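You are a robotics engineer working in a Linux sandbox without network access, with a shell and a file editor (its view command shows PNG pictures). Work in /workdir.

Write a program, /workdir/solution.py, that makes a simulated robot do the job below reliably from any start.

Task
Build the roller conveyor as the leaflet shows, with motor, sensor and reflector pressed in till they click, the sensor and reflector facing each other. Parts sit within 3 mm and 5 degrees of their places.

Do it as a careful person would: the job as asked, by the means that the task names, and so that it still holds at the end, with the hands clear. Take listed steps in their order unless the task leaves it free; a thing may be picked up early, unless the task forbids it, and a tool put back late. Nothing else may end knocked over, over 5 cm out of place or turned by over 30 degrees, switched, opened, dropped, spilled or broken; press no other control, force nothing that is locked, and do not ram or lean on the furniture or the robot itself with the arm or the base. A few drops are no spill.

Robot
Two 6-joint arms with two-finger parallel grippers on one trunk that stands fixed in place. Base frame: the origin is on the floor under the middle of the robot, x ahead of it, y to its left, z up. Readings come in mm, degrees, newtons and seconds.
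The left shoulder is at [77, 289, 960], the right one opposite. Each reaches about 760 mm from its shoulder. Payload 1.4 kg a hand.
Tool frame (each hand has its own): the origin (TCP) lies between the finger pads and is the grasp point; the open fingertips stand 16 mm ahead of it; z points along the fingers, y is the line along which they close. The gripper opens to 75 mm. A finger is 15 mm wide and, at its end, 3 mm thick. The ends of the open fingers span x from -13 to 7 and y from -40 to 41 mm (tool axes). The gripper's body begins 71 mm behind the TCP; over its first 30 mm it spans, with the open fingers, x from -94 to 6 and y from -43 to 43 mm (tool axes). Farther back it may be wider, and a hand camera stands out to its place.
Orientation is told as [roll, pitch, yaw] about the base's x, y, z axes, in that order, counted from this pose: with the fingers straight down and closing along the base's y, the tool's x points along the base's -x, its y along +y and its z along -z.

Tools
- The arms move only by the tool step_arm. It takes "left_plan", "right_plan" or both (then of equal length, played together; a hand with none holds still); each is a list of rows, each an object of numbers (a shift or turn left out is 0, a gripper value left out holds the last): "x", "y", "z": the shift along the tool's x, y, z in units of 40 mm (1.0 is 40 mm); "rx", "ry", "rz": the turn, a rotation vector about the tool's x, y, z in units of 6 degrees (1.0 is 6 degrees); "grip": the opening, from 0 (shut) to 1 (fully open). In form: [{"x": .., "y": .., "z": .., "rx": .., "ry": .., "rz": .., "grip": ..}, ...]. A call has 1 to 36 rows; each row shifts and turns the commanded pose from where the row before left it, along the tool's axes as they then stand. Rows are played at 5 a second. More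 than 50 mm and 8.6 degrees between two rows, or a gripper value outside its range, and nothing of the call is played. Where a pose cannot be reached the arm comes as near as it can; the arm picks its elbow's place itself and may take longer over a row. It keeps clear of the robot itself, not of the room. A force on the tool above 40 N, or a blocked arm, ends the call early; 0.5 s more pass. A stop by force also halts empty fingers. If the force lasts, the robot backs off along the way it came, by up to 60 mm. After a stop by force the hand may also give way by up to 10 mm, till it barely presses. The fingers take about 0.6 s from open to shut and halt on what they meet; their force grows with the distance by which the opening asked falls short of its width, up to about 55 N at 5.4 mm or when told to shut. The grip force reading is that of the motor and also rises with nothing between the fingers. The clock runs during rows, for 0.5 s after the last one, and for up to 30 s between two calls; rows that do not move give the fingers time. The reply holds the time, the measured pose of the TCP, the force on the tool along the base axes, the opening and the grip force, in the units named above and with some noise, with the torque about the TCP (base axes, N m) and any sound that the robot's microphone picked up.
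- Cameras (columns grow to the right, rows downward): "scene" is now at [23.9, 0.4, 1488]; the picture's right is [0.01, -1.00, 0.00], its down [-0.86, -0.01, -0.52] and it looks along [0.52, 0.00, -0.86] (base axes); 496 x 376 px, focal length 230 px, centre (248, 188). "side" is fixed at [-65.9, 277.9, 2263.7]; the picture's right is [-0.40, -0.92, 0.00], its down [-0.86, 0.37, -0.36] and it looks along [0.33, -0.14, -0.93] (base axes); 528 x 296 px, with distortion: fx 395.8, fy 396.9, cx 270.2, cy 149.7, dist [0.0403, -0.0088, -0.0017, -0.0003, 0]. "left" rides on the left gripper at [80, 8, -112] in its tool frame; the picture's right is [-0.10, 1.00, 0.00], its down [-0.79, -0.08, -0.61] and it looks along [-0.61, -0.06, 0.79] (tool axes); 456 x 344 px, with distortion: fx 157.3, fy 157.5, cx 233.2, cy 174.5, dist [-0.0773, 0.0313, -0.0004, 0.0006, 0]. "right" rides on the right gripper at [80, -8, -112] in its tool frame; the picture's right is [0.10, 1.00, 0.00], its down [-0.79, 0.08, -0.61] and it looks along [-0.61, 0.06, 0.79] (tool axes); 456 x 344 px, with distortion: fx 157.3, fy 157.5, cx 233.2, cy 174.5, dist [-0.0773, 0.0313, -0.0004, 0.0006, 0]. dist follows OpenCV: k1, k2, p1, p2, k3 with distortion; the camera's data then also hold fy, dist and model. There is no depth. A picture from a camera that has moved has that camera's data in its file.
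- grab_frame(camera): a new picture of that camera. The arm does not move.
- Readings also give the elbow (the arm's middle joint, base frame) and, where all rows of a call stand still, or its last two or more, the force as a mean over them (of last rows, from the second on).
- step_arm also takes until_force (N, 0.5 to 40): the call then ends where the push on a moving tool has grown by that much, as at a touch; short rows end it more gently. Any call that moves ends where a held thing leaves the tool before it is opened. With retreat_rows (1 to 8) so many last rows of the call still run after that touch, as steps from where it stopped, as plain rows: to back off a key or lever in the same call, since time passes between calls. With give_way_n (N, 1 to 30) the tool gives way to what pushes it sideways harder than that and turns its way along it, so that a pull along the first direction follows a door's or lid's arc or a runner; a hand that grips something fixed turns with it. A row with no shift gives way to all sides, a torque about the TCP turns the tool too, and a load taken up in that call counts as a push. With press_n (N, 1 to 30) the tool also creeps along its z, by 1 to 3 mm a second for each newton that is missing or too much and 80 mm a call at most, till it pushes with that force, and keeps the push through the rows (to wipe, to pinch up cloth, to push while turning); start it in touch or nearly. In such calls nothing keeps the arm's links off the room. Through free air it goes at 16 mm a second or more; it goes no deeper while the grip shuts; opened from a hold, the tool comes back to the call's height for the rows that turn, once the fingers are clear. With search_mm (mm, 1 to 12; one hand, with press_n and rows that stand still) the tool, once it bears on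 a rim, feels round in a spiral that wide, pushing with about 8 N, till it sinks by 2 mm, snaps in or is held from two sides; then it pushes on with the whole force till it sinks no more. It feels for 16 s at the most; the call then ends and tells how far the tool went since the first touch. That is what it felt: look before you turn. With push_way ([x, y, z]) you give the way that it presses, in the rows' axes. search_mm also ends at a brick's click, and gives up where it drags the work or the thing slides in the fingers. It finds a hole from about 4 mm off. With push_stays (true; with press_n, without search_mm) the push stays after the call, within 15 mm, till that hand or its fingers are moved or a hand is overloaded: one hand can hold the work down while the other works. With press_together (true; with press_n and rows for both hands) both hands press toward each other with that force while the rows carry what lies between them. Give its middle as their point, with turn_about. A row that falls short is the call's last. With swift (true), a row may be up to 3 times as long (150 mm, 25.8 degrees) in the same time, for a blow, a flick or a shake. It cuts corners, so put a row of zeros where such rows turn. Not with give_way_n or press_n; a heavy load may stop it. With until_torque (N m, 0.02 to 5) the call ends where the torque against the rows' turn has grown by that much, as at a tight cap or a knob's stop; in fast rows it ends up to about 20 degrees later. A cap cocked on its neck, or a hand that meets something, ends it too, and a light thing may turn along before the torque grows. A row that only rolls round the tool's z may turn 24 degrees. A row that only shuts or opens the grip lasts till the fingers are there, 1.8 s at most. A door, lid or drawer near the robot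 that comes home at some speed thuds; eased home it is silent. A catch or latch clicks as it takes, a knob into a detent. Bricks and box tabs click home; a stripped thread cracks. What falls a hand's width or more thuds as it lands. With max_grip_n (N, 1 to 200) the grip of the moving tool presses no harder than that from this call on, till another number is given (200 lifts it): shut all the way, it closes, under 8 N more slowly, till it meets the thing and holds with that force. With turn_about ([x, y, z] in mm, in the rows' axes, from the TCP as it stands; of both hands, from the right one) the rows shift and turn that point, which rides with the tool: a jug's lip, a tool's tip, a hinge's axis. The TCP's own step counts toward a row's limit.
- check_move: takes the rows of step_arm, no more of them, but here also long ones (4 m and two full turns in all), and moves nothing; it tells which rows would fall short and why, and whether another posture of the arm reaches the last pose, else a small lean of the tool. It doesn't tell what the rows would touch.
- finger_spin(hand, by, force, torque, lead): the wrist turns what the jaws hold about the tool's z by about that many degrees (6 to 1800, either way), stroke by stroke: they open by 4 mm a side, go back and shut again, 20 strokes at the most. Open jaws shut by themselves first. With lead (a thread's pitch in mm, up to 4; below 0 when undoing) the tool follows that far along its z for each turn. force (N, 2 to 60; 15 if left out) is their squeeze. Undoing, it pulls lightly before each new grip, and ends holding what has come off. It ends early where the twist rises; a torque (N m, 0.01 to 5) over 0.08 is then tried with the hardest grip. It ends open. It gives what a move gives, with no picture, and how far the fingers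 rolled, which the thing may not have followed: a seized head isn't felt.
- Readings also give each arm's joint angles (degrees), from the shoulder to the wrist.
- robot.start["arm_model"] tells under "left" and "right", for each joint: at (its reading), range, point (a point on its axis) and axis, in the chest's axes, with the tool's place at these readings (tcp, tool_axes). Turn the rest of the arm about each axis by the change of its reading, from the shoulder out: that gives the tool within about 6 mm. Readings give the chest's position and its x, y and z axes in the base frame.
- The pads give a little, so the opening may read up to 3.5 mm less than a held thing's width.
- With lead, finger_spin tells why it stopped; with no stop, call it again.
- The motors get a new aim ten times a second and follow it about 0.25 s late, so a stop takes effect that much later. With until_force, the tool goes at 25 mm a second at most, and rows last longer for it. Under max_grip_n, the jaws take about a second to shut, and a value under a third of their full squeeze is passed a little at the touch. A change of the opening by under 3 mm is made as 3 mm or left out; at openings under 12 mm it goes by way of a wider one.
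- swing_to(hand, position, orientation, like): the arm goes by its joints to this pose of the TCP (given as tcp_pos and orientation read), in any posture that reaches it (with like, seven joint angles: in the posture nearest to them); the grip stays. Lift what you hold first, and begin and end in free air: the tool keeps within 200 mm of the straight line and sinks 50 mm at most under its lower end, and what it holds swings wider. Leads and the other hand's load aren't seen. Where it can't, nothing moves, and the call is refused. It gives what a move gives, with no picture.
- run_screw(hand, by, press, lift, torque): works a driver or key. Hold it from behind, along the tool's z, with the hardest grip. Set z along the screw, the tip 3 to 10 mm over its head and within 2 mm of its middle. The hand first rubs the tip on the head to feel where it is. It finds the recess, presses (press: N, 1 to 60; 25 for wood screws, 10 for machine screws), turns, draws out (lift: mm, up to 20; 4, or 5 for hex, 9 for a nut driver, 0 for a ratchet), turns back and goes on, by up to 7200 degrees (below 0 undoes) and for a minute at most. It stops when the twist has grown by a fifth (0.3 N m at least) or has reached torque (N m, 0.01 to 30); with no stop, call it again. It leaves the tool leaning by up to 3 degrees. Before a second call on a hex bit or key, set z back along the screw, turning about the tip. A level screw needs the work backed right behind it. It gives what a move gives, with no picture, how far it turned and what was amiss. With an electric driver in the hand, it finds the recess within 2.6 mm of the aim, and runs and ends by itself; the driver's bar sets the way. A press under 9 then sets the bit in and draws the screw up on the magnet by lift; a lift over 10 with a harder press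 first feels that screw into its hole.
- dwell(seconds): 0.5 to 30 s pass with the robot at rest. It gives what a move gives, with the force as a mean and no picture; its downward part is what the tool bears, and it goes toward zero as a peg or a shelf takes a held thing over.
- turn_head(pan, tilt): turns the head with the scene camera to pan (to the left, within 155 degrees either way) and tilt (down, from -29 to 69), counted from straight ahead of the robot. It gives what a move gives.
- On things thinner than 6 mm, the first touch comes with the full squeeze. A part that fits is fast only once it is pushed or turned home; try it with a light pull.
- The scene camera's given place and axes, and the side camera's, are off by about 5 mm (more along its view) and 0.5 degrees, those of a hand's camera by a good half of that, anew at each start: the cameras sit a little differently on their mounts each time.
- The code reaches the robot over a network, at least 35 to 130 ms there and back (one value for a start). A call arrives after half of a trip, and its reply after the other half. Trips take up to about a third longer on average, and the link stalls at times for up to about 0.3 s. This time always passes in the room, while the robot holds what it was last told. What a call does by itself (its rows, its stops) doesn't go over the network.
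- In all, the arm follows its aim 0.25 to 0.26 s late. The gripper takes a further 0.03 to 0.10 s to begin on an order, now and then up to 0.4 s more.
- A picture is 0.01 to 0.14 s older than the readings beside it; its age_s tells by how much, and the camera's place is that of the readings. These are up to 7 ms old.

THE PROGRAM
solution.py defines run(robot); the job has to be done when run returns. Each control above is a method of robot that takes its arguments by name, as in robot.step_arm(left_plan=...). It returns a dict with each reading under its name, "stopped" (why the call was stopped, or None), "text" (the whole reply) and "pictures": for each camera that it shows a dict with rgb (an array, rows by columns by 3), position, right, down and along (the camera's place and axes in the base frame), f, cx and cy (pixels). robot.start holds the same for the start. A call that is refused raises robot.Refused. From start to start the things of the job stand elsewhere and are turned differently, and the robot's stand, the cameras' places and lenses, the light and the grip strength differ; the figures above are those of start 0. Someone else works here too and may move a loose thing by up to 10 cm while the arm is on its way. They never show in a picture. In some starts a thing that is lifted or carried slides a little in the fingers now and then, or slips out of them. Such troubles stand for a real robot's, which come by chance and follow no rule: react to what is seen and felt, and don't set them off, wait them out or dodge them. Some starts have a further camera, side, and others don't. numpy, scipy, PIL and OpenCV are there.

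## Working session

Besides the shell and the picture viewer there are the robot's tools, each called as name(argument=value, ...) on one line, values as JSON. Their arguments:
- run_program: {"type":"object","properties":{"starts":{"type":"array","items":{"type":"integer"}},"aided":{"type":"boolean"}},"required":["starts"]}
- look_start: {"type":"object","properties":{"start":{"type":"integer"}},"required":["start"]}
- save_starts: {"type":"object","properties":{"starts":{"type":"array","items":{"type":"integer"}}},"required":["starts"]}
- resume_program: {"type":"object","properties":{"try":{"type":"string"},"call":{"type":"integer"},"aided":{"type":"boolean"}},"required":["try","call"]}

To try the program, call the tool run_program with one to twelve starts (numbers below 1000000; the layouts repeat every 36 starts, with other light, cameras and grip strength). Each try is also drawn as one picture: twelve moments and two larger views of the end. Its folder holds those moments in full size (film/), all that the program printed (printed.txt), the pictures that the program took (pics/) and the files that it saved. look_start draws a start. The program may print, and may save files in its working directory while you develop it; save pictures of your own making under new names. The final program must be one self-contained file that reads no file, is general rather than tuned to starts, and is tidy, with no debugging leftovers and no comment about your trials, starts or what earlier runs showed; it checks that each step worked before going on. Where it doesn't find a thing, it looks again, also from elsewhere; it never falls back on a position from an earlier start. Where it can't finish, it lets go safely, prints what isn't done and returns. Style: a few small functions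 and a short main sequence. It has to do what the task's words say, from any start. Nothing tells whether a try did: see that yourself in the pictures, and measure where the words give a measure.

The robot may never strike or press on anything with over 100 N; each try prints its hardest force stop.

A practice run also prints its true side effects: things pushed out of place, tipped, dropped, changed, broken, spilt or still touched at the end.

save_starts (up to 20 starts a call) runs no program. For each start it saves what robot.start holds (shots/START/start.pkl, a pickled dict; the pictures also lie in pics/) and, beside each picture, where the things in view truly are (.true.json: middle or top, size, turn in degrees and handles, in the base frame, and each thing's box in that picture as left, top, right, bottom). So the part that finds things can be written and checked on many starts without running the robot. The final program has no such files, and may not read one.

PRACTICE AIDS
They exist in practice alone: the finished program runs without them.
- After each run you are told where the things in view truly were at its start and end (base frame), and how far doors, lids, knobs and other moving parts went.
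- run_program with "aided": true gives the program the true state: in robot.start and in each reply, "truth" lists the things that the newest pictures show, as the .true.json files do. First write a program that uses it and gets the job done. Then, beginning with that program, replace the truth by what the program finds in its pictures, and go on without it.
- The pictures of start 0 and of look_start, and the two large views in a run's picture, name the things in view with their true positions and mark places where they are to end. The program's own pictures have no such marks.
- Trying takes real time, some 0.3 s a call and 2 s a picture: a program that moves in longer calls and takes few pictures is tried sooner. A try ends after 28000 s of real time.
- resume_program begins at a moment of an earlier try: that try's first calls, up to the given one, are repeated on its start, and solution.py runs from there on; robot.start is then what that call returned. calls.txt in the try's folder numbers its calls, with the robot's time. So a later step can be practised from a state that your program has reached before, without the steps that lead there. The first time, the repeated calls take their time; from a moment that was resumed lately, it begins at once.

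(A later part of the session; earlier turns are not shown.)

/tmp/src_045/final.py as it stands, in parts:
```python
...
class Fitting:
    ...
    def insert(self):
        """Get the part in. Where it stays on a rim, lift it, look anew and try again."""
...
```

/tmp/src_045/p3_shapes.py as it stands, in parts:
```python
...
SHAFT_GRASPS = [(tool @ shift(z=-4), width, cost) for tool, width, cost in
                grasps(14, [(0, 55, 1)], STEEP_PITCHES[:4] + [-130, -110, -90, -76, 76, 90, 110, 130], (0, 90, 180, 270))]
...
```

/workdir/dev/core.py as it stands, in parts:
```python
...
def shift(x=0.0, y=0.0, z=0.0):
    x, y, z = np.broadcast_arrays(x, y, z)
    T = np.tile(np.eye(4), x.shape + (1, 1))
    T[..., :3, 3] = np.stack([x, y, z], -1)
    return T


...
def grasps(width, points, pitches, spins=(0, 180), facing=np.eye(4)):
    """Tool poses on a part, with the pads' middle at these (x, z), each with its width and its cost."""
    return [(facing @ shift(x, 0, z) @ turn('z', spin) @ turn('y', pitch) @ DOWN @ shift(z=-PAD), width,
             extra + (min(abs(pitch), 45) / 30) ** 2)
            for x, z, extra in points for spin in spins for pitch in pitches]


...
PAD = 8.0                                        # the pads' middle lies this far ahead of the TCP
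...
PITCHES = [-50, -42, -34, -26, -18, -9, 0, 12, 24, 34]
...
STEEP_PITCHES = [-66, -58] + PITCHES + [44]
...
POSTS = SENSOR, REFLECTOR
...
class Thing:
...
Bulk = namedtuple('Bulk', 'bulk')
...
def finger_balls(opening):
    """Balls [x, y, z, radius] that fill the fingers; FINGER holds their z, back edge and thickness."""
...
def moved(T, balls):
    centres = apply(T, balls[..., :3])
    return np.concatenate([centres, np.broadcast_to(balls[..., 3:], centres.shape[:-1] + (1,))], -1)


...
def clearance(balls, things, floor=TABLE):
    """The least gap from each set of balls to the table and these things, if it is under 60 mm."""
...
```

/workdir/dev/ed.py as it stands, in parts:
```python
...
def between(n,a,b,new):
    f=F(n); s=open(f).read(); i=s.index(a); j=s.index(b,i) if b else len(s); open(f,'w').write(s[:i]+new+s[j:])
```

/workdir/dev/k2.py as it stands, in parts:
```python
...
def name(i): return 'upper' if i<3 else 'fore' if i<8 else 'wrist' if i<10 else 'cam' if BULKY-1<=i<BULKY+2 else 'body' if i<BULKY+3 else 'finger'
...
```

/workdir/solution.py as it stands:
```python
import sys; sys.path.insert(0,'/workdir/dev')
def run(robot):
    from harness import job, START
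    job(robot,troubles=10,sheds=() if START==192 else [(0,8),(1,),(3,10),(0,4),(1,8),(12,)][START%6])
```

run_program(starts=[192,202,203,204,205,206,207,208,209,210,211,212], aided=true)

```text
start 192: the program ran to its end; ended at 3420 s after 1507 calls; force stops 0; side effects: none; picture: runs/045_start192/film.png
truly, at the start (base frame, mm): conveyor bed middle [489.0, 67.0, 752.0], turned -85.0 degrees; side frame middle [501.0, 405.0, 775.0], turned -87.0 degrees; guide rail middle [302.0, 343.0, 748.0], turned 108.0 degrees; side frame middle [631.0, 415.0, 775.0], turned -92.0 degrees; guide rail middle [407.0, 393.0, 748.0], turned -79.0 degrees; drive roller middle [632.0, -390.0, 751.0], turned -80.0 degrees; steel roller middle [325.0, -120.0, 751.0], turned -12.0 degrees; steel roller middle [449.0, -145.0, 759.0], turned -97.0 degrees; steel roller middle [444.0, -188.0, 759.0], turned -97.0 degrees; steel roller middle [356.0, -449.0, 751.0], turned 29.0 degrees; end stop middle [477.0, -387.0, 770.0], turned -106.0 degrees; gear motor middle [669.0, -264.0, 754.0], turned -179.0 degrees; light sensor middle [553.0, -159.0, 800.0], turned -74.0 degrees; reflector middle [571.0, -221.0, 800.0], turned -74.0 degrees; roller cradle middle [438.0, -231.0, 746.0], turned -97.0 degrees; post stand middle [562.0, -190.0, 749.0], turned -74.0 degrees
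truly, at the end (base frame, mm): conveyor bed middle [489.0, 67.0, 752.0], turned -85.0 degrees; side frame middle [431.0, 62.0, 786.0], turned -85.0 degrees; guide rail middle [535.0, 71.0, 817.0], turned 95.0 degrees; side frame middle [547.0, 71.0, 786.0], turned 95.0 degrees; guide rail middle [443.0, 63.0, 817.0], turned 94.0 degrees; drive roller middle [482.0, 146.0, 796.0], turned -85.0 degrees; steel roller middle [485.0, 106.0, 796.0], turned 95.0 degrees; steel roller middle [494.0, -14.0, 796.0], turned -85.0 degrees; steel roller middle [491.0, 27.0, 796.0], turned -85.0 degrees; steel roller middle [488.0, 67.0, 796.0], turned 95.0 degrees; end stop middle [496.0, -40.0, 807.0], turned -85.0 degrees; gear motor middle [491.0, 147.0, 768.0], turned -85.0 degrees; light sensor middle [405.0, 20.0, 803.0], turned -85.0 degrees; reflector middle [580.0, 34.0, 803.0], turned -86.0 degrees
built 757

start 202: the program ran to its end; ended at 1917 s after 991 calls; force stops 0; side effects: none; picture: runs/045_start202/film.png
truly, at the start (base frame, mm): conveyor bed middle [424.0, 65.0, 752.0], turned -86.0 degrees; side frame middle [436.0, 409.0, 775.0], turned -84.0 degrees; guide rail middle [253.0, 347.0, 748.0], turned -108.0 degrees; side frame middle [500.0, 463.0, 775.0], turned 87.0 degrees; guide rail middle [345.0, 400.0, 748.0], turned -105.0 degrees; drive roller middle [365.0, -290.0, 759.0], turned -90.0 degrees; steel roller middle [354.0, -425.0, 751.0], turned 124.0 degrees; steel roller middle [678.0, -184.0, 751.0], turned 73.0 degrees; steel roller middle [443.0, -242.0, 751.0], turned 178.0 degrees; steel roller middle [242.0, -85.0, 751.0], turned -7.0 degrees; end stop middle [590.0, -350.0, 770.0], turned -104.0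 degrees; gear motor middle [259.0, 145.0, 754.0], turned -66.0 degrees; light sensor middle [502.0, -179.0, 800.0], turned -86.0 degrees; reflector middle [506.0, -244.0, 800.0], turned -86.0 degrees; roller cradle middle [365.0, -245.0, 746.0], turned -90.0 degrees; post stand middle [504.0, -211.0, 749.0], turned -86.0 degrees
truly, at the end (base frame, mm): conveyor bed middle [424.0, 65.0, 752.0], turned -86.0 degrees; side frame middle [481.0, 68.0, 786.0], turned 94.0 degrees; guide rail middle [469.0, 68.0, 817.0], turned 94.0 degrees; side frame middle [366.0, 61.0, 786.0], turned -86.0 degrees; guide rail middle [377.0, 61.0, 817.0], turned 94.0 degrees; drive roller middle [418.0, 145.0, 796.0], turned -86.0 degrees; steel roller middle [423.0, 65.0, 796.0], turned 94.0 degrees; steel roller middle [428.0, -16.0, 796.0], turned 94.0 degrees; steel roller middle [425.0, 24.0, 796.0], turned -86.0 degrees; steel roller middle [419.0, 104.0, 796.0], turned 94.0 degrees; end stop middle [430.0, -41.0, 807.0], turned -86.0 degrees; gear motor middle [426.0, 145.0, 768.0], turned -86.0 degrees; light sensor middle [339.0, 19.0, 803.0], turned -86.0 degrees; reflector middle [514.0, 31.0, 803.0], turned -85.0 degrees; roller cradle middle [365.0, -245.0, 746.0], turned -90.0 degrees
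built 228

start 203: the program ran to its end; ended at 2308 s after 1251 calls; force stops 0; side effects: none; picture: runs/045_start203/film.png
truly, at the start (base frame, mm): conveyor bed middle [512.0, 57.0, 752.0], turned -95.0 degrees; side frame middle [431.0, 435.0, 775.0], turned -93.0 degrees; guide rail middle [298.0, 353.0, 748.0], turned 99.0 degrees; side frame middle [696.0, 449.0, 775.0], turned -61.0 degrees; guide rail middle [370.0, 339.0, 748.0], turned 87.0 degrees; drive roller middle [560.0, -448.0, 751.0], turned 20.0 degrees; steel roller middle [296.0, -295.0, 751.0], turned 169.0 degrees; steel roller middle [315.0, -41.0, 751.0], turned -153.0 degrees; steel roller middle [432.0, -182.0, 759.0], turned -88.0 degrees; steel roller middle [707.0, -328.0, 751.0], turned 103.0 degrees; end stop middle [559.0, -344.0, 770.0], turned -97.0 degrees; gear motor middle [627.0, -216.0, 754.0], turned 34.0 degrees; light sensor middle [545.0, -201.0, 800.0], turned -101.0 degrees; reflector middle [533.0, -265.0, 800.0], turned -101.0 degrees; roller cradle middle [433.0, -224.0, 746.0], turned -88.0 degrees; post stand middle [539.0, -233.0, 749.0], turned -101.0 degrees
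truly, at the end (base frame, mm): conveyor bed middle [512.0, 57.0, 752.0], turned -95.0 degrees; side frame middle [569.0, 52.0, 786.0], turned 86.0 degrees; guide rail middle [557.0, 53.0, 817.0], turned 86.0 degrees; side frame middle [454.0, 62.0, 786.0], turned -95.0 degrees; guide rail middle [466.0, 61.0, 817.0], turned -95.0 degrees; drive roller middle [519.0, 137.0, 796.0], turned 85.0 degrees; steel roller middle [513.0, 57.0, 796.0], turned 85.0 degrees; steel roller middle [514.0, 97.0, 796.0], turned -95.0 degrees; steel roller middle [507.0, 17.0, 796.0], turned -94.0 degrees; steel roller middle [507.0, -22.0, 796.0], turned 85.0 degrees; end stop middle [505.0, -49.0, 807.0], turned -94.0 degrees; gear motor middle [526.0, 137.0, 768.0], turned -94.0 degrees; light sensor middle [422.0, 25.0, 803.0], turned -94.0 degrees; reflector middle [339.0, -359.0, 750.0], turned -150.0 degrees; roller cradle middle [433.0, -226.0, 746.0], turned -88.0 degrees; post stand middle [535.0, -233.0, 749.0], turned -102.0 degrees
not finished: 12 the reflector is not in its place

start 204: the program ran to its end; ended at 1844 s after 1029 calls; force stops 0; side effects: none; picture: runs/045_start204/film.png
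truly, at the start (base frame, mm): conveyor bed middle [517.0, 199.0, 752.0], turned -86.0 degrees; side frame middle [445.0, 500.0, 775.0], turned -100.0 degrees; guide rail middle [340.0, 426.0, 748.0], turned 76.0 degrees; side frame middle [624.0, 504.0, 775.0], turned 20.0 degrees; guide rail middle [327.0, 223.0, 748.0], turned -74.0 degrees; drive roller middle [328.0, 46.0, 751.0], turned 177.0 degrees; steel roller middle [391.0, -260.0, 759.0], turned -80.0 degrees; steel roller middle [710.0, -179.0, 751.0], turned -77.0 degrees; steel roller middle [466.0, -135.0, 751.0], turned 176.0 degrees; steel roller middle [284.0, 56.0, 751.0], turned -3.0 degrees; end stop middle [625.0, -266.0, 770.0], turned -74.0 degrees; gear motor middle [591.0, 16.0, 757.0], turned -84.0 degrees; light sensor middle [539.0, -123.0, 800.0], turned -93.0 degrees; reflector middle [535.0, -188.0, 800.0], turned -93.0 degrees; roller cradle middle [376.0, -172.0, 746.0], turned -80.0 degrees; post stand middle [537.0, -156.0, 749.0], turned -93.0 degrees
truly, at the end (base frame, mm): conveyor bed middle [517.0, 199.0, 752.0], turned -86.0 degrees; side frame middle [575.0, 203.0, 786.0], turned 94.0 degrees; guide rail middle [471.0, 196.0, 817.0], turned -86.0 degrees; side frame middle [459.0, 195.0, 786.0], turned -86.0 degrees; guide rail middle [563.0, 203.0, 817.0], turned 94.0 degrees; drive roller middle [511.0, 279.0, 796.0], turned -86.0 degrees; steel roller middle [520.0, 160.0, 796.0], turned 94.0 degrees; steel roller middle [522.0, 120.0, 796.0], turned 94.0 degrees; steel roller middle [517.0, 199.0, 796.0], turned -86.0 degrees; steel roller middle [514.0, 239.0, 796.0], turned 94.0 degrees; end stop middle [525.0, 94.0, 807.0], turned -86.0 degrees; gear motor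 middle [519.0, 279.0, 768.0], turned -86.0 degrees; light sensor middle [433.0, 153.0, 803.0], turned -86.0 degrees; reflector middle [608.0, 166.0, 803.0], turned -86.0 degrees
built 181

start 205: the program ran to its end; ended at 1813 s after 1030 calls; force stops 0; side effects: none; picture: runs/045_start205/film.png
truly, at the start (base frame, mm): conveyor bed middle [457.0, 45.0, 752.0], turned -12.0 degrees; side frame middle [488.0, 326.0, 775.0], turned -89.0 degrees; guide rail middle [316.0, 415.0, 748.0], turned -92.0 degrees; side frame middle [612.0, 375.0, 775.0], turned -68.0 degrees; guide rail middle [404.0, 298.0, 748.0], turned 66.0 degrees; drive roller middle [402.0, -284.0, 759.0], turned -91.0 degrees; steel roller middle [585.0, -389.0, 751.0], turned -84.0 degrees; steel roller middle [347.0, -430.0, 751.0], turned -44.0 degrees; steel roller middle [599.0, -438.0, 751.0], turned -85.0 degrees; steel roller middle [301.0, -298.0, 751.0], turned -178.0 degrees; end stop middle [630.0, -344.0, 770.0], turned -85.0 degrees; gear motor middle [661.0, -289.0, 754.0], turned 37.0 degrees; light sensor middle [521.0, -207.0, 800.0], turned -91.0 degrees; reflector middle [519.0, -272.0, 800.0], turned -91.0 degrees; roller cradle middle [403.0, -238.0, 746.0], turned -91.0 degrees; post stand middle [520.0, -239.0, 749.0], turned -91.0 degrees
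truly, at the end (base frame, mm): conveyor bed middle [457.0, 45.0, 752.0], turned -12.0 degrees; side frame middle [468.0, 101.0, 786.0], turned 168.0 degrees; guide rail middle [446.0, 0.0, 817.0], turned 168.0 degrees; side frame middle [444.0, -12.0, 786.0], turned -12.0 degrees; guide rail middle [465.0, 90.0, 817.0], turned -11.0 degrees; drive roller middle [378.0, 60.0, 796.0], turned -12.0 degrees; steel roller middle [496.0, 36.0, 796.0], turned -12.0 degrees; steel roller middle [456.0, 43.0, 796.0], turned -12.0 degrees; steel roller middle [535.0, 27.0, 796.0], turned -12.0 degrees; steel roller middle [417.0, 51.0, 796.0], turned -12.0 degrees; end stop middle [560.0, 23.0, 807.0], turned -12.0 degrees; gear motor middle [380.0, 69.0, 768.0], turned -12.0 degrees; light sensor middle [478.0, -49.0, 803.0], turned -12.0 degrees; reflector middle [514.0, 123.0, 803.0], turned -12.0 degrees; roller cradle middle [403.0, -240.0, 746.0], turned -91.0 degrees
built 222

start 206: the program ran to its end; ended at 2118 s after 1048 calls; force stops 0; side effects: none; picture: runs/045_start206/film.png
truly, at the start (base frame, mm): conveyor bed middle [341.0, 115.0, 752.0], turned 151.0 degrees; side frame middle [388.0, 446.0, 775.0], turned -85.0 degrees; guide rail middle [226.0, 436.0, 748.0], turned -71.0 degrees; side frame middle [569.0, 485.0, 775.0], turned -33.0 degrees; guide rail middle [315.0, 408.0, 748.0], turned -93.0 degrees; drive roller middle [341.0, -239.0, 759.0], turned -85.0 degrees; steel roller middle [437.0, -421.0, 751.0], turned -22.0 degrees; steel roller middle [330.0, -107.0, 759.0], turned -85.0 degrees; steel roller middle [204.0, -210.0, 751.0], turned 34.0 degrees; steel roller middle [337.0, -195.0, 759.0],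 turned -85.0 degrees; end stop middle [463.0, -324.0, 770.0], turned -111.0 degrees; gear motor middle [222.0, -107.0, 754.0], turned -155.0 degrees; light sensor middle [534.0, -168.0, 800.0], turned -86.0 degrees; reflector middle [538.0, -233.0, 800.0], turned -86.0 degrees; roller cradle middle [337.0, -193.0, 746.0], turned -85.0 degrees; post stand middle [536.0, -201.0, 749.0], turned -86.0 degrees
truly, at the end (base frame, mm): conveyor bed middle [341.0, 115.0, 752.0], turned 151.0 degrees; side frame middle [312.0, 65.0, 786.0], turned -29.0 degrees; guide rail middle [363.0, 155.0, 817.0], turned 150.0 degrees; side frame middle [369.0, 165.0, 786.0], turned 151.0 degrees; guide rail middle [318.0, 75.0, 817.0], turned 151.0 degrees; drive roller middle [410.0, 76.0, 796.0], turned -29.0 degrees; steel roller middle [376.0, 95.0, 796.0], turned -29.0 degrees; steel roller middle [340.0, 114.0, 796.0], turned 151.0 degrees; steel roller middle [305.0, 134.0, 796.0], turned 151.0 degrees; steel roller middle [270.0, 153.0, 796.0], turned -29.0 degrees; end stop middle [249.0, 168.0, 807.0], turned -30.0 degrees; gear motor middle [407.0, 69.0, 768.0], turned 151.0 degrees; light sensor middle [349.0, 211.0, 803.0], turned 150.0 degrees; reflector middle [263.0, 58.0, 803.0], turned 150.0 degrees; roller cradle middle [337.0, -199.0, 746.0], turned -85.0 degrees
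built 286

start 207: the program ran to its end; ended at 1973 s after 1047 calls; force stops 0; side effects: none; picture: runs/045_start207/film.png
truly, at the start (base frame, mm): conveyor bed middle [520.0, 163.0, 752.0], turned -91.0 degrees; side frame middle [480.0, 471.0, 775.0], turned -86.0 degrees; guide rail middle [325.0, 469.0, 748.0], turned 53.0 degrees; side frame middle [590.0, 443.0, 775.0], turned -77.0 degrees; guide rail middle [423.0, 515.0, 748.0], turned 94.0 degrees; drive roller middle [425.0, -186.0, 759.0], turned -84.0 degrees; steel roller middle [598.0, -329.0, 751.0], turned 93.0 degrees; steel roller middle [303.0, 13.0, 751.0], turned 27.0 degrees; steel roller middle [321.0, -171.0, 751.0], turned -172.0 degrees; steel roller middle [488.0, -366.0, 751.0], turned 22.0 degrees; end stop middle [569.0, -277.0, 770.0], turned -101.0 degrees; gear motor middle [626.0, -110.0, 754.0], turned 111.0 degrees; light sensor middle [536.0, -96.0, 800.0], turned -89.0 degrees; reflector middle [537.0, -161.0, 800.0], turned -89.0 degrees; roller cradle middle [421.0, -141.0, 746.0], turned -84.0 degrees
truly, at the end (base frame, mm): conveyor bed middle [520.0, 163.0, 752.0], turned -91.0 degrees; side frame middle [577.0, 162.0, 786.0], turned 89.0 degrees; guide rail middle [566.0, 162.0, 817.0], turned 89.0 degrees; side frame middle [462.0, 163.0, 786.0], turned -91.0 degrees; guide rail middle [473.0, 164.0, 817.0], turned -91.0 degrees; drive roller middle [521.0, 242.0, 796.0], turned 89.0 degrees; steel roller middle [518.0, 82.0, 796.0], turned 89.0 degrees; steel roller middle [521.0, 202.0, 796.0], turned -91.0 degrees; steel roller middle [520.0, 162.0, 796.0], turned -91.0 degrees; steel roller middle [519.0, 122.0, 796.0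], turned 89.0 degrees; end stop middle [519.0, 57.0, 807.0], turned -91.0 degrees; gear motor middle [529.0, 242.0, 768.0], turned -91.0 degrees; light sensor middle [432.0, 124.0, 803.0], turned -91.0 degrees; reflector middle [607.0, 121.0, 803.0], turned -92.0 degrees
built 212

start 208: the program ran to its end; ended at 2319 s after 1267 calls; force stops 0; side effects: none; picture: runs/045_start208/film.png
truly, at the start (base frame, mm): conveyor bed middle [490.0, 15.0, 752.0], turned 177.0 degrees; side frame middle [595.0, 355.0, 775.0], turned -73.0 degrees; guide rail middle [420.0, 355.0, 748.0], turned -92.0 degrees; side frame middle [362.0, 323.0, 775.0], turned -87.0 degrees; guide rail middle [497.0, 354.0, 748.0], turned 76.0 degrees; drive roller middle [568.0, -441.0, 751.0], turned -99.0 degrees; steel roller middle [470.0, -320.0, 759.0], turned -100.0 degrees; steel roller middle [374.0, -197.0, 751.0], turned 4.0 degrees; steel roller middle [719.0, -264.0, 751.0], turned -72.0 degrees; steel roller middle [485.0, -233.0, 759.0], turned -100.0 degrees; end stop middle [640.0, -369.0, 770.0], turned -85.0 degrees; gear motor middle [534.0, 184.0, 754.0], turned -124.0 degrees; light sensor middle [596.0, -189.0, 800.0], turned -83.0 degrees; reflector middle [604.0, -254.0, 800.0], turned -83.0 degrees; roller cradle middle [485.0, -232.0, 746.0], turned -100.0 degrees; post stand middle [600.0, -222.0, 749.0], turned -83.0 degrees
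truly, at the end (base frame, mm): conveyor bed middle [490.0, 15.0, 752.0], turned 176.0 degrees; side frame middle [493.0, 73.0, 786.0], turned 176.0 degrees; guide rail middle [487.0, -31.0, 817.0], turned 176.0 degrees; side frame middle [486.0, -43.0, 786.0], turned -4.0 degrees; guide rail middle [493.0, 62.0, 817.0], turned -4.0 degrees; drive roller middle [569.0, 9.0, 796.0], turned -4.0 degrees; steel roller middle [490.0, 15.0, 796.0], turned -3.0 degrees; steel roller middle [529.0, 14.0, 796.0], turned -4.0 degrees; steel roller middle [410.0, 19.0, 796.0], turned -4.0 degrees; steel roller middle [450.0, 19.0, 796.0], turned -4.0 degrees; end stop middle [384.0, 23.0, 807.0], turned -4.0 degrees; gear motor middle [569.0, 2.0, 768.0], turned 177.0 degrees; light sensor middle [456.0, 105.0, 803.0], turned 176.0 degrees; reflector middle [444.0, -70.0, 803.0], turned 176.0 degrees
built 272

start 209: the program ran to its end; ended at 2355 s after 1318 calls; force stops 0; side effects: none; picture: runs/045_start209/film.png
truly, at the start (base frame, mm): conveyor bed middle [418.0, 132.0, 752.0], turned -85.0 degrees; side frame middle [444.0, 482.0, 775.0], turned -96.0 degrees; guide rail middle [279.0, 391.0, 748.0], turned -72.0 degrees; side frame middle [670.0, 388.0, 775.0], turned 24.0 degrees; guide rail middle [357.0, 410.0, 748.0], turned -78.0 degrees; drive roller middle [363.0, -204.0, 759.0], turned -94.0 degrees; steel roller middle [359.0, -248.0, 759.0], turned -94.0 degrees; steel roller middle [284.0, -113.0, 751.0], turned 1.0 degrees; steel roller middle [544.0, -346.0, 751.0], turned 101.0 degrees; steel roller middle [237.0, 58.0, 751.0], turned -165.0 degrees; end stop middle [408.0, -347.0, 770.0], turned -100.0 degrees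; gear motor middle [235.0, -165.0, 754.0], turned -73.0 degrees; light sensor middle [484.0, -101.0, 800.0], turned -79.0 degrees; reflector middle [496.0, -165.0, 800.0], turned -79.0 degrees; roller cradle middle [366.0, -159.0, 746.0], turned -94.0 degrees; conveyor leaflet middle [699.0, 74.0, 873.0], turned -84.0 degrees
truly, at the end (base frame, mm): conveyor bed middle [418.0, 132.0, 752.0], turned -85.0 degrees; side frame middle [475.0, 137.0, 786.0], turned 95.0 degrees; guide rail middle [372.0, 128.0, 817.0], turned 95.0 degrees; side frame middle [360.0, 126.0, 786.0], turned -85.0 degrees; guide rail middle [464.0, 136.0, 817.0], turned 95.0 degrees; drive roller middle [411.0, 211.0, 796.0], turned -85.0 degrees; steel roller middle [425.0, 52.0, 796.0], turned -85.0 degrees; steel roller middle [422.0, 92.0, 796.0], turned 95.0 degrees; steel roller middle [418.0, 131.0, 796.0], turned 95.0 degrees; steel roller middle [415.0, 171.0, 796.0], turned -85.0 degrees; end stop middle [429.0, 26.0, 807.0], turned -85.0 degrees; gear motor middle [419.0, 212.0, 768.0], turned -85.0 degrees; light sensor middle [334.0, 84.0, 803.0], turned -86.0 degrees; reflector middle [398.0, -381.0, 750.0], turned 30.0 degrees; roller cradle middle [365.0, -159.0, 746.0], turned -95.0 degrees; post stand middle [487.0, -134.0, 749.0], turned -80.0 degrees
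not finished: 12 the reflector is not in its place

start 210: the program ran to its end; ended at 2095 s after 1008 calls; force stops 0; side effects: none; picture: runs/045_start210/film.png
truly, at the start (base frame, mm): conveyor bed middle [369.0, 29.0, 752.0], turned -92.0 degrees; side frame middle [387.0, 465.0, 775.0], turned 98.0 degrees; guide rail middle [219.0, 295.0, 748.0], turned -96.0 degrees; side frame middle [515.0, 460.0, 775.0], turned 99.0 degrees; guide rail middle [302.0, 421.0, 748.0], turned -85.0 degrees; drive roller middle [610.0, -232.0, 751.0], turned 27.0 degrees; steel roller middle [329.0, -426.0, 751.0], turned -69.0 degrees; steel roller middle [196.0, -218.0, 751.0], turned 165.0 degrees; steel roller middle [203.0, 85.0, 751.0], turned 163.0 degrees; steel roller middle [557.0, -441.0, 751.0], turned -90.0 degrees; end stop middle [594.0, -336.0, 770.0], turned -61.0 degrees; gear motor middle [204.0, -66.0, 754.0], turned -29.0 degrees; light sensor middle [423.0, -218.0, 800.0], turned -102.0 degrees; reflector middle [409.0, -281.0, 800.0], turned -102.0 degrees; roller cradle middle [315.0, -245.0, 746.0], turned -90.0 degrees; post stand middle [416.0, -250.0, 749.0], turned -102.0 degrees
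truly, at the end (base frame, mm): conveyor bed middle [369.0, 29.0, 752.0], turned -92.0 degrees; side frame middle [311.0, 31.0, 786.0], turned -92.0 degrees; guide rail middle [322.0, 31.0, 817.0], turned 88.0 degrees; side frame middle [426.0, 26.0, 786.0], turned 88.0 degrees; guide rail middle [414.0, 26.0, 817.0], turned 88.0 degrees; drive roller middle [372.0, 108.0, 796.0], turned 87.0 degrees; steel roller middle [370.0, 68.0, 796.0], turned -92.0 degrees; steel roller middle [365.0, -51.0, 796.0], turned -92.0 degrees; steel roller middle [367.0, -11.0, 796.0], turned -93.0 degrees; steel roller middle [369.0, 29.0, 796.0], turned -92.0 degrees; end stop middle [364.0, -78.0, 807.0], turned -92.0 degrees; gear motor middle [380.0, 109.0, 768.0], turned -93.0 degrees; light sensor middle [280.0, -7.0, 803.0], turned -92.0 degrees; reflector middle [455.0, -15.0, 803.0], turned -93.0 degrees; roller cradle middle [315.0, -245.0, 746.0], turned -90.0 degrees; post stand middle [415.0, -250.0, 749.0], turned -103.0 degrees
built 299

start 211: the program ran to its end; ended at 2079 s after 1124 calls; force stops 0; side effects: none; picture: runs/045_start211/film.png
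truly, at the start (base frame, mm): conveyor bed middle [443.0, -8.0, 752.0], turned 157.0 degrees; side frame middle [451.0, 367.0, 775.0], turned -102.0 degrees; guide rail middle [356.0, 332.0, 748.0], turned 80.0 degrees; side frame middle [703.0, 390.0, 775.0], turned -39.0 degrees; guide rail middle [293.0, 281.0, 748.0], turned -87.0 degrees; drive roller middle [301.0, -276.0, 751.0], turned 179.0 degrees; steel roller middle [656.0, -470.0, 751.0], turned -46.0 degrees; steel roller middle [372.0, -492.0, 751.0], turned 51.0 degrees; steel roller middle [707.0, -290.0, 751.0], turned 25.0 degrees; steel roller middle [415.0, -296.0, 759.0], turned -90.0 degrees; end stop middle [589.0, -391.0, 770.0], turned -92.0 degrees; gear motor middle [503.0, -456.0, 754.0], turned 2.0 degrees; light sensor middle [531.0, -269.0, 800.0], turned -77.0 degrees; reflector middle [545.0, -332.0, 800.0], turned -77.0 degrees; roller cradle middle [415.0, -295.0, 746.0], turned -90.0 degrees; post stand middle [538.0, -300.0, 749.0], turned -77.0 degrees
truly, at the end (base frame, mm): conveyor bed middle [443.0, -8.0, 752.0], turned 157.0 degrees; side frame middle [421.0, -62.0, 786.0], turned -23.0 degrees; guide rail middle [425.0, -51.0, 817.0], turned -23.0 degrees; side frame middle [466.0, 45.0, 786.0], turned 157.0 degrees; guide rail middle [462.0, 35.0, 817.0], turned -23.0 degrees; drive roller middle [516.0, -40.0, 796.0], turned 157.0 degrees; steel roller middle [406.0, 6.0, 796.0], turned -23.0 degrees; steel roller middle [481.0, -23.0, 796.0], turned 157.0 degrees; steel roller middle [369.0, 22.0, 796.0], turned 157.0 degrees; steel roller middle [442.0, -9.0, 796.0], turned -23.0 degrees; end stop middle [347.0, 35.0, 807.0], turned -23.0 degrees; gear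 motor middle [514.0, -47.0, 768.0], turned 157.0 degrees; light sensor middle [441.0, 88.0, 803.0], turned 157.0 degrees; reflector middle [372.0, -74.0, 803.0], turned 157.0 degrees; roller cradle middle [415.0, -295.0, 746.0], turned -90.0 degrees
built 255

start 212: the program ran to its end; ended at 1862 s after 1038 calls; force stops 0; side effects: none; picture: runs/045_start212/film.png
truly, at the start (base frame, mm): conveyor bed middle [431.0, 158.0, 752.0], turned -86.0 degrees; side frame middle [432.0, 489.0, 775.0], turned -92.0 degrees; guide rail middle [259.0, 256.0, 748.0], turned -73.0 degrees; side frame middle [668.0, 569.0, 775.0], turned -111.0 degrees; guide rail middle [346.0, 466.0, 748.0], turned -96.0 degrees; drive roller middle [259.0, -163.0, 751.0], turned -22.0 degrees; steel roller middle [481.0, -341.0, 751.0], turned 141.0 degrees; steel roller middle [375.0, -41.0, 759.0], turned -87.0 degrees; steel roller middle [377.0, -85.0, 759.0], turned -87.0 degrees; steel roller middle [614.0, -138.0, 751.0], turned -173.0 degrees; end stop middle [552.0, -247.0, 770.0], turned -68.0 degrees; gear motor middle [250.0, 88.0, 754.0], turned -74.0 degrees; light sensor middle [523.0, -83.0, 800.0], turned -97.0 degrees; reflector middle [514.0, -148.0, 800.0], turned -97.0 degrees; roller cradle middle [379.0, -127.0, 746.0], turned -87.0 degrees; post stand middle [518.0, -115.0, 749.0], turned -97.0 degrees
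truly, at the end (base frame, mm): conveyor bed middle [431.0, 158.0, 752.0], turned -86.0 degrees; side frame middle [488.0, 162.0, 786.0], turned 94.0 degrees; guide rail middle [477.0, 161.0, 817.0], turned -86.0 degrees; side frame middle [373.0, 154.0, 786.0], turned -86.0 degrees; guide rail middle [384.0, 154.0, 817.0], turned 94.0 degrees; drive roller middle [424.0, 238.0, 796.0], turned 94.0 degrees; steel roller middle [429.0, 198.0, 796.0], turned -86.0 degrees; steel roller middle [430.0, 158.0, 796.0], turned -86.0 degrees; steel roller middle [436.0, 79.0, 796.0], turned -86.0 degrees; steel roller middle [434.0, 118.0, 796.0], turned 94.0 degrees; end stop middle [439.0, 52.0, 807.0], turned -86.0 degrees; gear motor middle [433.0, 239.0, 768.0], turned -86.0 degrees; light sensor middle [347.0, 112.0, 803.0], turned -87.0 degrees; reflector middle [521.0, 125.0, 803.0], turned -86.0 degrees
built 196
```

```bash
cd /workdir; cp dev/final.py solution.py; for s in 203 209; do echo == $s; awk '/FORCED SHED reflector/{p=1} p' runs/045_start$s/notes.txt | grep -E "TROUBLE|take|shed 0|seek|detour|meeting|offered|taken|gripped|load|sunk|check|EVENT|down 2" | cut -c1-125 | head -44; done
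```

```text
== 203
872 1632s TROUBLE forced shed
893 1674s seek reflector 0.50 ([308.0, -22.0, 750.0], -30.0, 93) [0.0 -1.0 0.3] off [159.3 -27.4 17.6]
907 1722s take reflector 25.04 right 56 34.00
914 1739s gripped 25.70 14 [1.2 0.0 1.5 0.1 0.0 -0.2]
919 1745s gripped 13.00 14 [0.9 0.6 -1.7 0.2 0.1 -0.6]
921 1747s load 0.71 0 [-0.4 0.1 -0.7 0.0 -2.0 -0.2] 13.00
921 1747s detour inf 19.77
924 1761s load 0.63 0 [-0.0 -0.0 0.1 0.0 -0.2 -0.1] 13.00
926 1765s down 2 [-0.0 0.0 -0.4 0.0 -0.1 0.1]
933 1777s take reflector 13.79 right 50 34.00
942 1795s gripped 26.40 14 [0.9 0.1 -0.3 0.1 -0.0 0.1]
944 1797s gripped 26.40 14 [0.6 0.2 -0.2 0.1 -0.0 0.1]
947 1801s gripped 26.40 14 [-0.0 0.0 -5.3 0.1 0.1 0.2]
949 1803s TROUBLE the reflector is not in the fingers as it should be
963 1827s take reflector 16.12 right 51 34.00
974 1846s gripped 26.40 14 [0.6 -1.2 -2.6 -0.1 -0.2 -0.2]
977 1850s gripped 26.30 14 [-0.6 -0.3 -3.0 -0.1 -0.2 0.6]
982 1856s gripped 26.80 14 [-1.6 0.9 -3.3 0.1 0.4 0.2]
985 1861s TROUBLE the reflector is not in the fingers as it should be
999 1884s take reflector 16.79 right 50 34.00
1009 1902s gripped 26.40 14 [1.1 0.3 -0.7 -0.4 0.1 0.6]
1011 1904s gripped 26.30 14 [-0.2 -0.4 -1.0 -0.7 0.3 0.9]
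1014 1908s gripped 26.80 14 [-1.0 0.1 -4.2 -0.7 0.8 0.6]
1017 1912s TROUBLE the reflector is not in the fingers as it should be
1031 1936s take reflector 17.33 right 51 34.00
1041 1955s gripped 26.40 14 [0.3 -0.6 -2.6 -0.3 -0.2 0.4]
1043 1958s gripped 26.30 14 [-0.3 -0.9 -2.8 -0.3 0.0 0.6]
1048 1964s gripped 26.40 14 [-0.5 0.4 -5.2 -0.1 0.2 0.2]
1050 1966s TROUBLE the reflector is not in the fingers as it should be
1064 1989s take reflector 21.34 right 50 34.00
1072 2004s gripped 26.40 14 [-0.1 0.2 -0.1 0.3 -0.1 -0.1]
1075 2008s gripped 26.20 14 [-0.7 0.6 -2.2 0.5 0.1 -0.1]
1078 2011s gripped 26.40 14 [-0.8 0.5 -5.2 0.5 0.1 0.0]
1080 2014s TROUBLE the reflector is not in the fingers as it should be
1094 2036s take reflector 19.92 right 51 34.00
1102 2052s gripped 26.30 14 [-0.1 0.0 -3.0 -0.1 -0.1 -0.0]
1104 2055s gripped 26.30 14 [-0.1 -0.1 -3.3 -0.1 -0.0 -0.0]
1106 2057s gripped 26.30 14 [-0.1 -0.0 -3.3 -0.1 -0.0 -0.1]
1108 2060s TROUBLE the reflector is not in the fingers as it should be
1122 2083s take reflector 22.70 right 50 34.00
1130 2100s gripped 26.40 14 [0.4 -0.3 -0.4 0.1 -0.1 -0.2]
1132 2102s gripped 26.40 14 [0.2 -0.0 -0.3 0.1 -0.0 -0.3]
1135 2106s gripped 26.40 14 [1.0 -0.7 -4.7 -0.1 -0.4 -0.2]
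1137 2108s TROUBLE the reflector is not in the fingers as it should be
== 209
929 1687s TROUBLE forced shed
949 1727s seek reflector 0.23 ([445.0, -270.0, 750.0], 78.0, 93) [0.9 -0.1 -0.3] off [-48.7 139.9 -33.1]
965 1770s take reflector 21.69 right 32 34.00
973 1784s gripped 12.90 14 [0.0 -0.7 -0.6 -0.3 -0.2 -0.1]
975 1786s load 0.67 0 [-0.0 0.3 -0.1 0.0 -0.9 0.0] 12.90
975 1786s detour inf 18.43
977 1796s load 0.64 0 [-0.0 0.1 -0.2 0.0 0.1 0.0] 12.90
979 1800s down 2 [-1.4 1.2 -1.8 0.2 0.3 0.0]
985 1810s take reflector 12.41 right 26 34.00
993 1826s gripped 26.30 14 [0.3 -0.2 0.2 0.2 0.1 -0.1]
996 1830s gripped 26.30 14 [0.1 0.1 -1.9 0.2 0.2 -0.2]
1000 1835s gripped 26.30 14 [0.9 0.1 -6.0 0.5 -0.4 0.2]
1002 1837s TROUBLE the reflector is not in the fingers as it should be
1019 1866s take reflector 14.28 right 27 34.00
1028 1883s gripped 26.60 14 [-0.9 0.5 0.1 0.0 0.4 -0.1]
1031 1886s gripped 26.30 14 [-0.1 0.1 -4.2 -0.1 -0.2 0.1]
1035 1891s gripped 26.30 14 [-1.5 0.8 -5.6 -0.0 -0.0 0.1]
1037 1894s TROUBLE the reflector is not in the fingers as it should be
1054 1922s take reflector 15.40 right 26 34.00
1062 1938s gripped 26.30 14 [1.1 -0.3 1.0 -0.3 -0.2 -0.1]
1065 1941s gripped 26.30 14 [0.6 0.2 -1.9 -0.3 0.0 0.1]
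1069 1946s gripped 26.60 14 [-0.6 0.2 -4.8 0.0 -0.1 0.9]
1072 1950s TROUBLE the reflector is not in the fingers as it should be
1089 1978s take reflector 17.98 right 27 34.00
1098 1995s gripped 26.30 14 [0.4 -1.0 -0.2 -0.4 -0.4 -0.3]
1103 2001s gripped 26.30 14 [-0.8 0.4 -1.3 -0.3 -0.2 -0.2]
1106 2005s gripped 26.30 14 [-0.5 0.1 -5.6 -0.4 -0.2 -0.1]
1109 2009s TROUBLE the reflector is not in the fingers as it should be
1126 2036s take reflector 18.35 right 26 34.00
1135 2053s gripped 26.30 14 [-0.5 0.0 -0.8 0.2 0.8 -0.3]
1140 2059s gripped 26.60 14 [-1.5 0.7 -1.5 -0.5 1.2 0.8]
1143 2063s gripped 26.30 14 [-0.3 -0.2 -5.9 -0.8 0.9 0.7]
1145 2065s TROUBLE the reflector is not in the fingers as it should be
1162 2093s take reflector 20.79 right 27 34.00
1171 2110s gripped 26.60 14 [-0.7 1.5 0.1 0.1 0.4 0.0]
1174 2114s gripped 26.30 14 [-0.8 -0.1 -1.0 -0.6 0.4 0.5]
1179 2120s gripped 26.30 14 [-0.2 -0.7 -6.6 -0.8 0.2 0.5]
1180 2121s TROUBLE the reflector is not in the fingers as it should be
1197 2150s take reflector 21.46 right 26 34.00
1207 2168s gripped 26.30 14 [-0.9 0.3 0.5 0.6 0.3 0.3]
1210 2172s gripped 26.30 14 [0.1 -0.1 -2.8 0.4 0.2 0.1]
1213 2176s gripped 25.50 14 [-0.4 -0.1 -7.3 0.4 0.2 0.2]
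1214 2177s TROUBLE the reflector is not in the fingers as it should be
1231 2205s take reflector 21.85 right 31 34.00
```

```bash
cd /workdir; grep -E "TROUBLE|STEP" runs/045_start192/notes.txt | cut -c1-70 | head -40; for d in runs/045_start2*; do echo -n "${d: -3}: "; grep TROUBLE $d/notes.txt | cut -d' ' -f4- | grep -v forced | sort | uniq -c | tr -s ' ' | tr '\n' ';'; echo; done
```

```text
64 140s STEP 0 motor
102 246s TROUBLE the motor is not where it was
127 294s TROUBLE the motor is not where it was
231 548s STEP 1 side frame
237 562s TROUBLE the side frame is not where it was
267 625s TROUBLE the left arm was held up
447 1097s STEP 2 side frame
553 1400s TROUBLE no side frame is to be found
680 1806s TROUBLE no side frame is to be found
724 1951s TROUBLE the left arm was held up
884 2315s STEP 3 drive roller
952 2429s STEP 4 steel roller
1010 2534s STEP 5 steel roller
1075 2649s STEP 6 steel roller
1192 2845s STEP 7 steel roller
1248 2952s STEP 8 guide rail
1290 3018s STEP 9 guide rail
1327 3086s STEP 10 end stop
1431 3268s STEP 11 sensor
1466 3336s STEP 12 reflector
202:  1 the side frame is not where it was; 1 the steel roller is not where it was;
203:  9 the reflector is not in the fingers as it should be;
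204: 
205:  1 the motor is not where it was; 1 the side frame is not where it was;
206:  2 the sensor is not where it was;
207: 
208:  1 the left arm was held up; 1 the right arm was held up;
209:  8 the reflector is not in the fingers as it should be;
210:  2 the left arm was held up;
211:  1 the side frame is not where it was;
212:  1 the steel roller is not where it was;
```

```bash
cd /workdir/dev; cat > sh1.py <<'EOF'
from core import *
import core
P=STEEP_PITCHES[:4] + [-130, -110, -90, -76, 76, 90, 110, 130]
print(P,PITCHES,STEEP_PITCHES,PAD)
n=len(grasps(28, [(0, 88, 0.5)], STEEP_PITCHES))
print('n',n,[(g,(0,90,180,270)[(g-n)//len(P)],P[(g-n)%len(P)]) for g in (26,27,31,32,50,51,56)])
for kind in POSTS:
    others=Thing(Bulk(kind.bulk[1:]),np.eye(4))
    for z in (55,48,42,36):
        for spin in (0,90):
            G=[(t@shift(z=-4)) for t,w,c in grasps(14,[(0,z,1)],P,(spin,))]
            print(kind.name[:4],z,spin,' '.join(f'{clearance(moved(t,finger_balls(np.array(14.))),[others],-99):5.1f}' for t in G))
EOF
python3 sh1.py; cd ..; for d in runs/03[3-6]_start* runs/04[235]_start*; do awk '/STEP/{s=$5" "$6} /left the tool/{print s}' $d/notes.txt; done | sort | uniq -c
```

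```text
[-66, -58, -50, -42, -130, -110, -90, -76, 76, 90, 110, 130] [-50, -42, -34, -26, -18, -9, 0, 12, 24, 34] [-66, -58, -50, -42, -34, -26, -18, -9, 0, 12, 24, 34, 44] 8.0
n 26 [(26, 0, -66), (27, 0, -58), (31, 0, -110), (32, 0, -90), (50, 180, -66), (51, 180, -58), (56, 180, -90)]
sens 55 0  -3.0  -3.0  -3.0  -3.0  11.7   8.2   3.0   0.5   9.9  13.5   5.1  -5.0
sens 55 90  -1.0  -5.0  -8.0  -8.0  11.7   9.0   3.3   0.5  10.7  13.5   5.1  -5.0
sens 48 0  -3.0  -3.0  -3.0  -3.0  13.3  15.1   7.8   0.8  16.2  13.8   3.8  -4.4
sens 48 90  -1.0  -5.0  -8.0  -8.0  13.3  15.8  10.2   3.6  17.7  13.8   3.8  -4.4
sens 42 0   0.5  -2.7  -3.0  -3.0   8.9  16.8  11.7   4.4  15.5   9.7  -0.9  -5.0
sens 42 90   1.2  -1.8  -7.9  -8.0   8.9  16.8  13.7   6.3  15.5   9.7  -0.9  -5.0
sens 36 0   1.7  -2.7  -3.0  -3.0   3.6  11.6  16.5   8.2   9.6   6.0  -1.0  -3.8
sens 36 90   4.0  -1.8  -7.9  -8.0   3.6  11.6  16.5  10.8   9.6   6.0  -1.0  -3.8
refl 55 0  -0.7  -1.4  -4.2  -7.0  11.7   9.2   6.3   2.0  11.3  13.5   5.1  -5.0
refl 55 90  -0.0  -0.0  -0.0  -0.0  11.8   8.4   3.7   1.3  10.9  13.6   5.1  -5.0
refl 48 0   4.0  -0.0  -4.2  -7.0  13.3  16.1  11.8   8.1  18.1  13.8   3.8  -4.4
refl 48 90  -0.0  -0.0  -0.0  -0.0  13.3  15.2   7.6   1.4  16.9  13.8   3.8  -4.4
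refl 42 0   5.0   0.8  -2.9  -7.0   8.9  16.8  17.3  10.4  15.5   9.7  -0.9  -5.0
refl 42 90   1.9   0.0  -0.0  -0.0   8.9  16.8  11.5   4.8  15.5   9.7  -0.9  -5.0
refl 36 0   9.0   3.2  -2.9  -7.0   3.6  11.6  16.5  14.1   9.6   6.0  -1.0  -3.8
refl 36 90   2.6   0.0  -0.0  -0.0   3.6  11.6  16.5   8.3   9.6   6.0  -1.0  -3.8
      2 end stop
      1 guide rail
      7 motor 
      8 side frame
      5 steel roller
```

```bash
cd /workdir/dev; ./E <<'EOF'
between(3,"SHAFT_GRASPS = [","POST_BULK =","")
sub(3,"def sideways(",'''def shaft_grasps(steep):
    """Grasps on a post's shaft. Those with a steep pitch sit low, so that the fingers' backs clear its head."""
    return [(tool @ shift(z=-4), width, cost) for z, pitches in ((36, steep), (50, [-130, -110, -90, -76, 76, 90, 110]))
            for tool, width, cost in grasps(14, [(0, z, 1)], pitches, (0, 90, 180, 270))]


def sideways(''')
sub(3,"grasps(20, [(0, 88, 0)], STEEP_PITCHES) + SHAFT_GRASPS","grasps(20, [(0, 88, 0)], STEEP_PITCHES) + shaft_grasps([-66])")
sub(3,"grasps(28, [(0, 88, 0.5)], STEEP_PITCHES) + SHAFT_GRASPS","grasps(28, [(0, 88, 0.5)], STEEP_PITCHES) + shaft_grasps([-66, -58])")
EOF
python3 lint.py; grep -n "STEEP_PITCHES =" -B3 -A3 ../src/p3_shapes.py; cd ..; cat > solution.py <<'EOF'
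import sys; sys.path.insert(0,'/workdir/dev')
def run(robot):
    from harness import job, START
    job(robot,troubles=5,skip=range(0,11),sheds=(11,12))
EOF
```

```text
unused: ['run']
attrs never read: set()
long [] lines 2350
[]
198-ALL_ROUND = range(-180, 180, 9)
199-LEANS, SKEWS = [0, -10, 10, -20, 20, -30, 30], [0, -15, 15, -30, 30]
200-GIVE_FAR = give(LEANS + [-38, 38], SKEWS + [-45, 45])
201:STEEP_PITCHES = [-66, -58] + PITCHES + [44]
202-POST_BULK = [(0, 0, 37, 7, 7, 37, 0), (0, 0, 12, 12, 12, 2, 0)]
203-
204-BED = Kind('bed', bed_shape(), [(0, 0, -15, 140, 105, 15, 0), (40, 88, 6, 10.5, 10.5, 6, 0),
```

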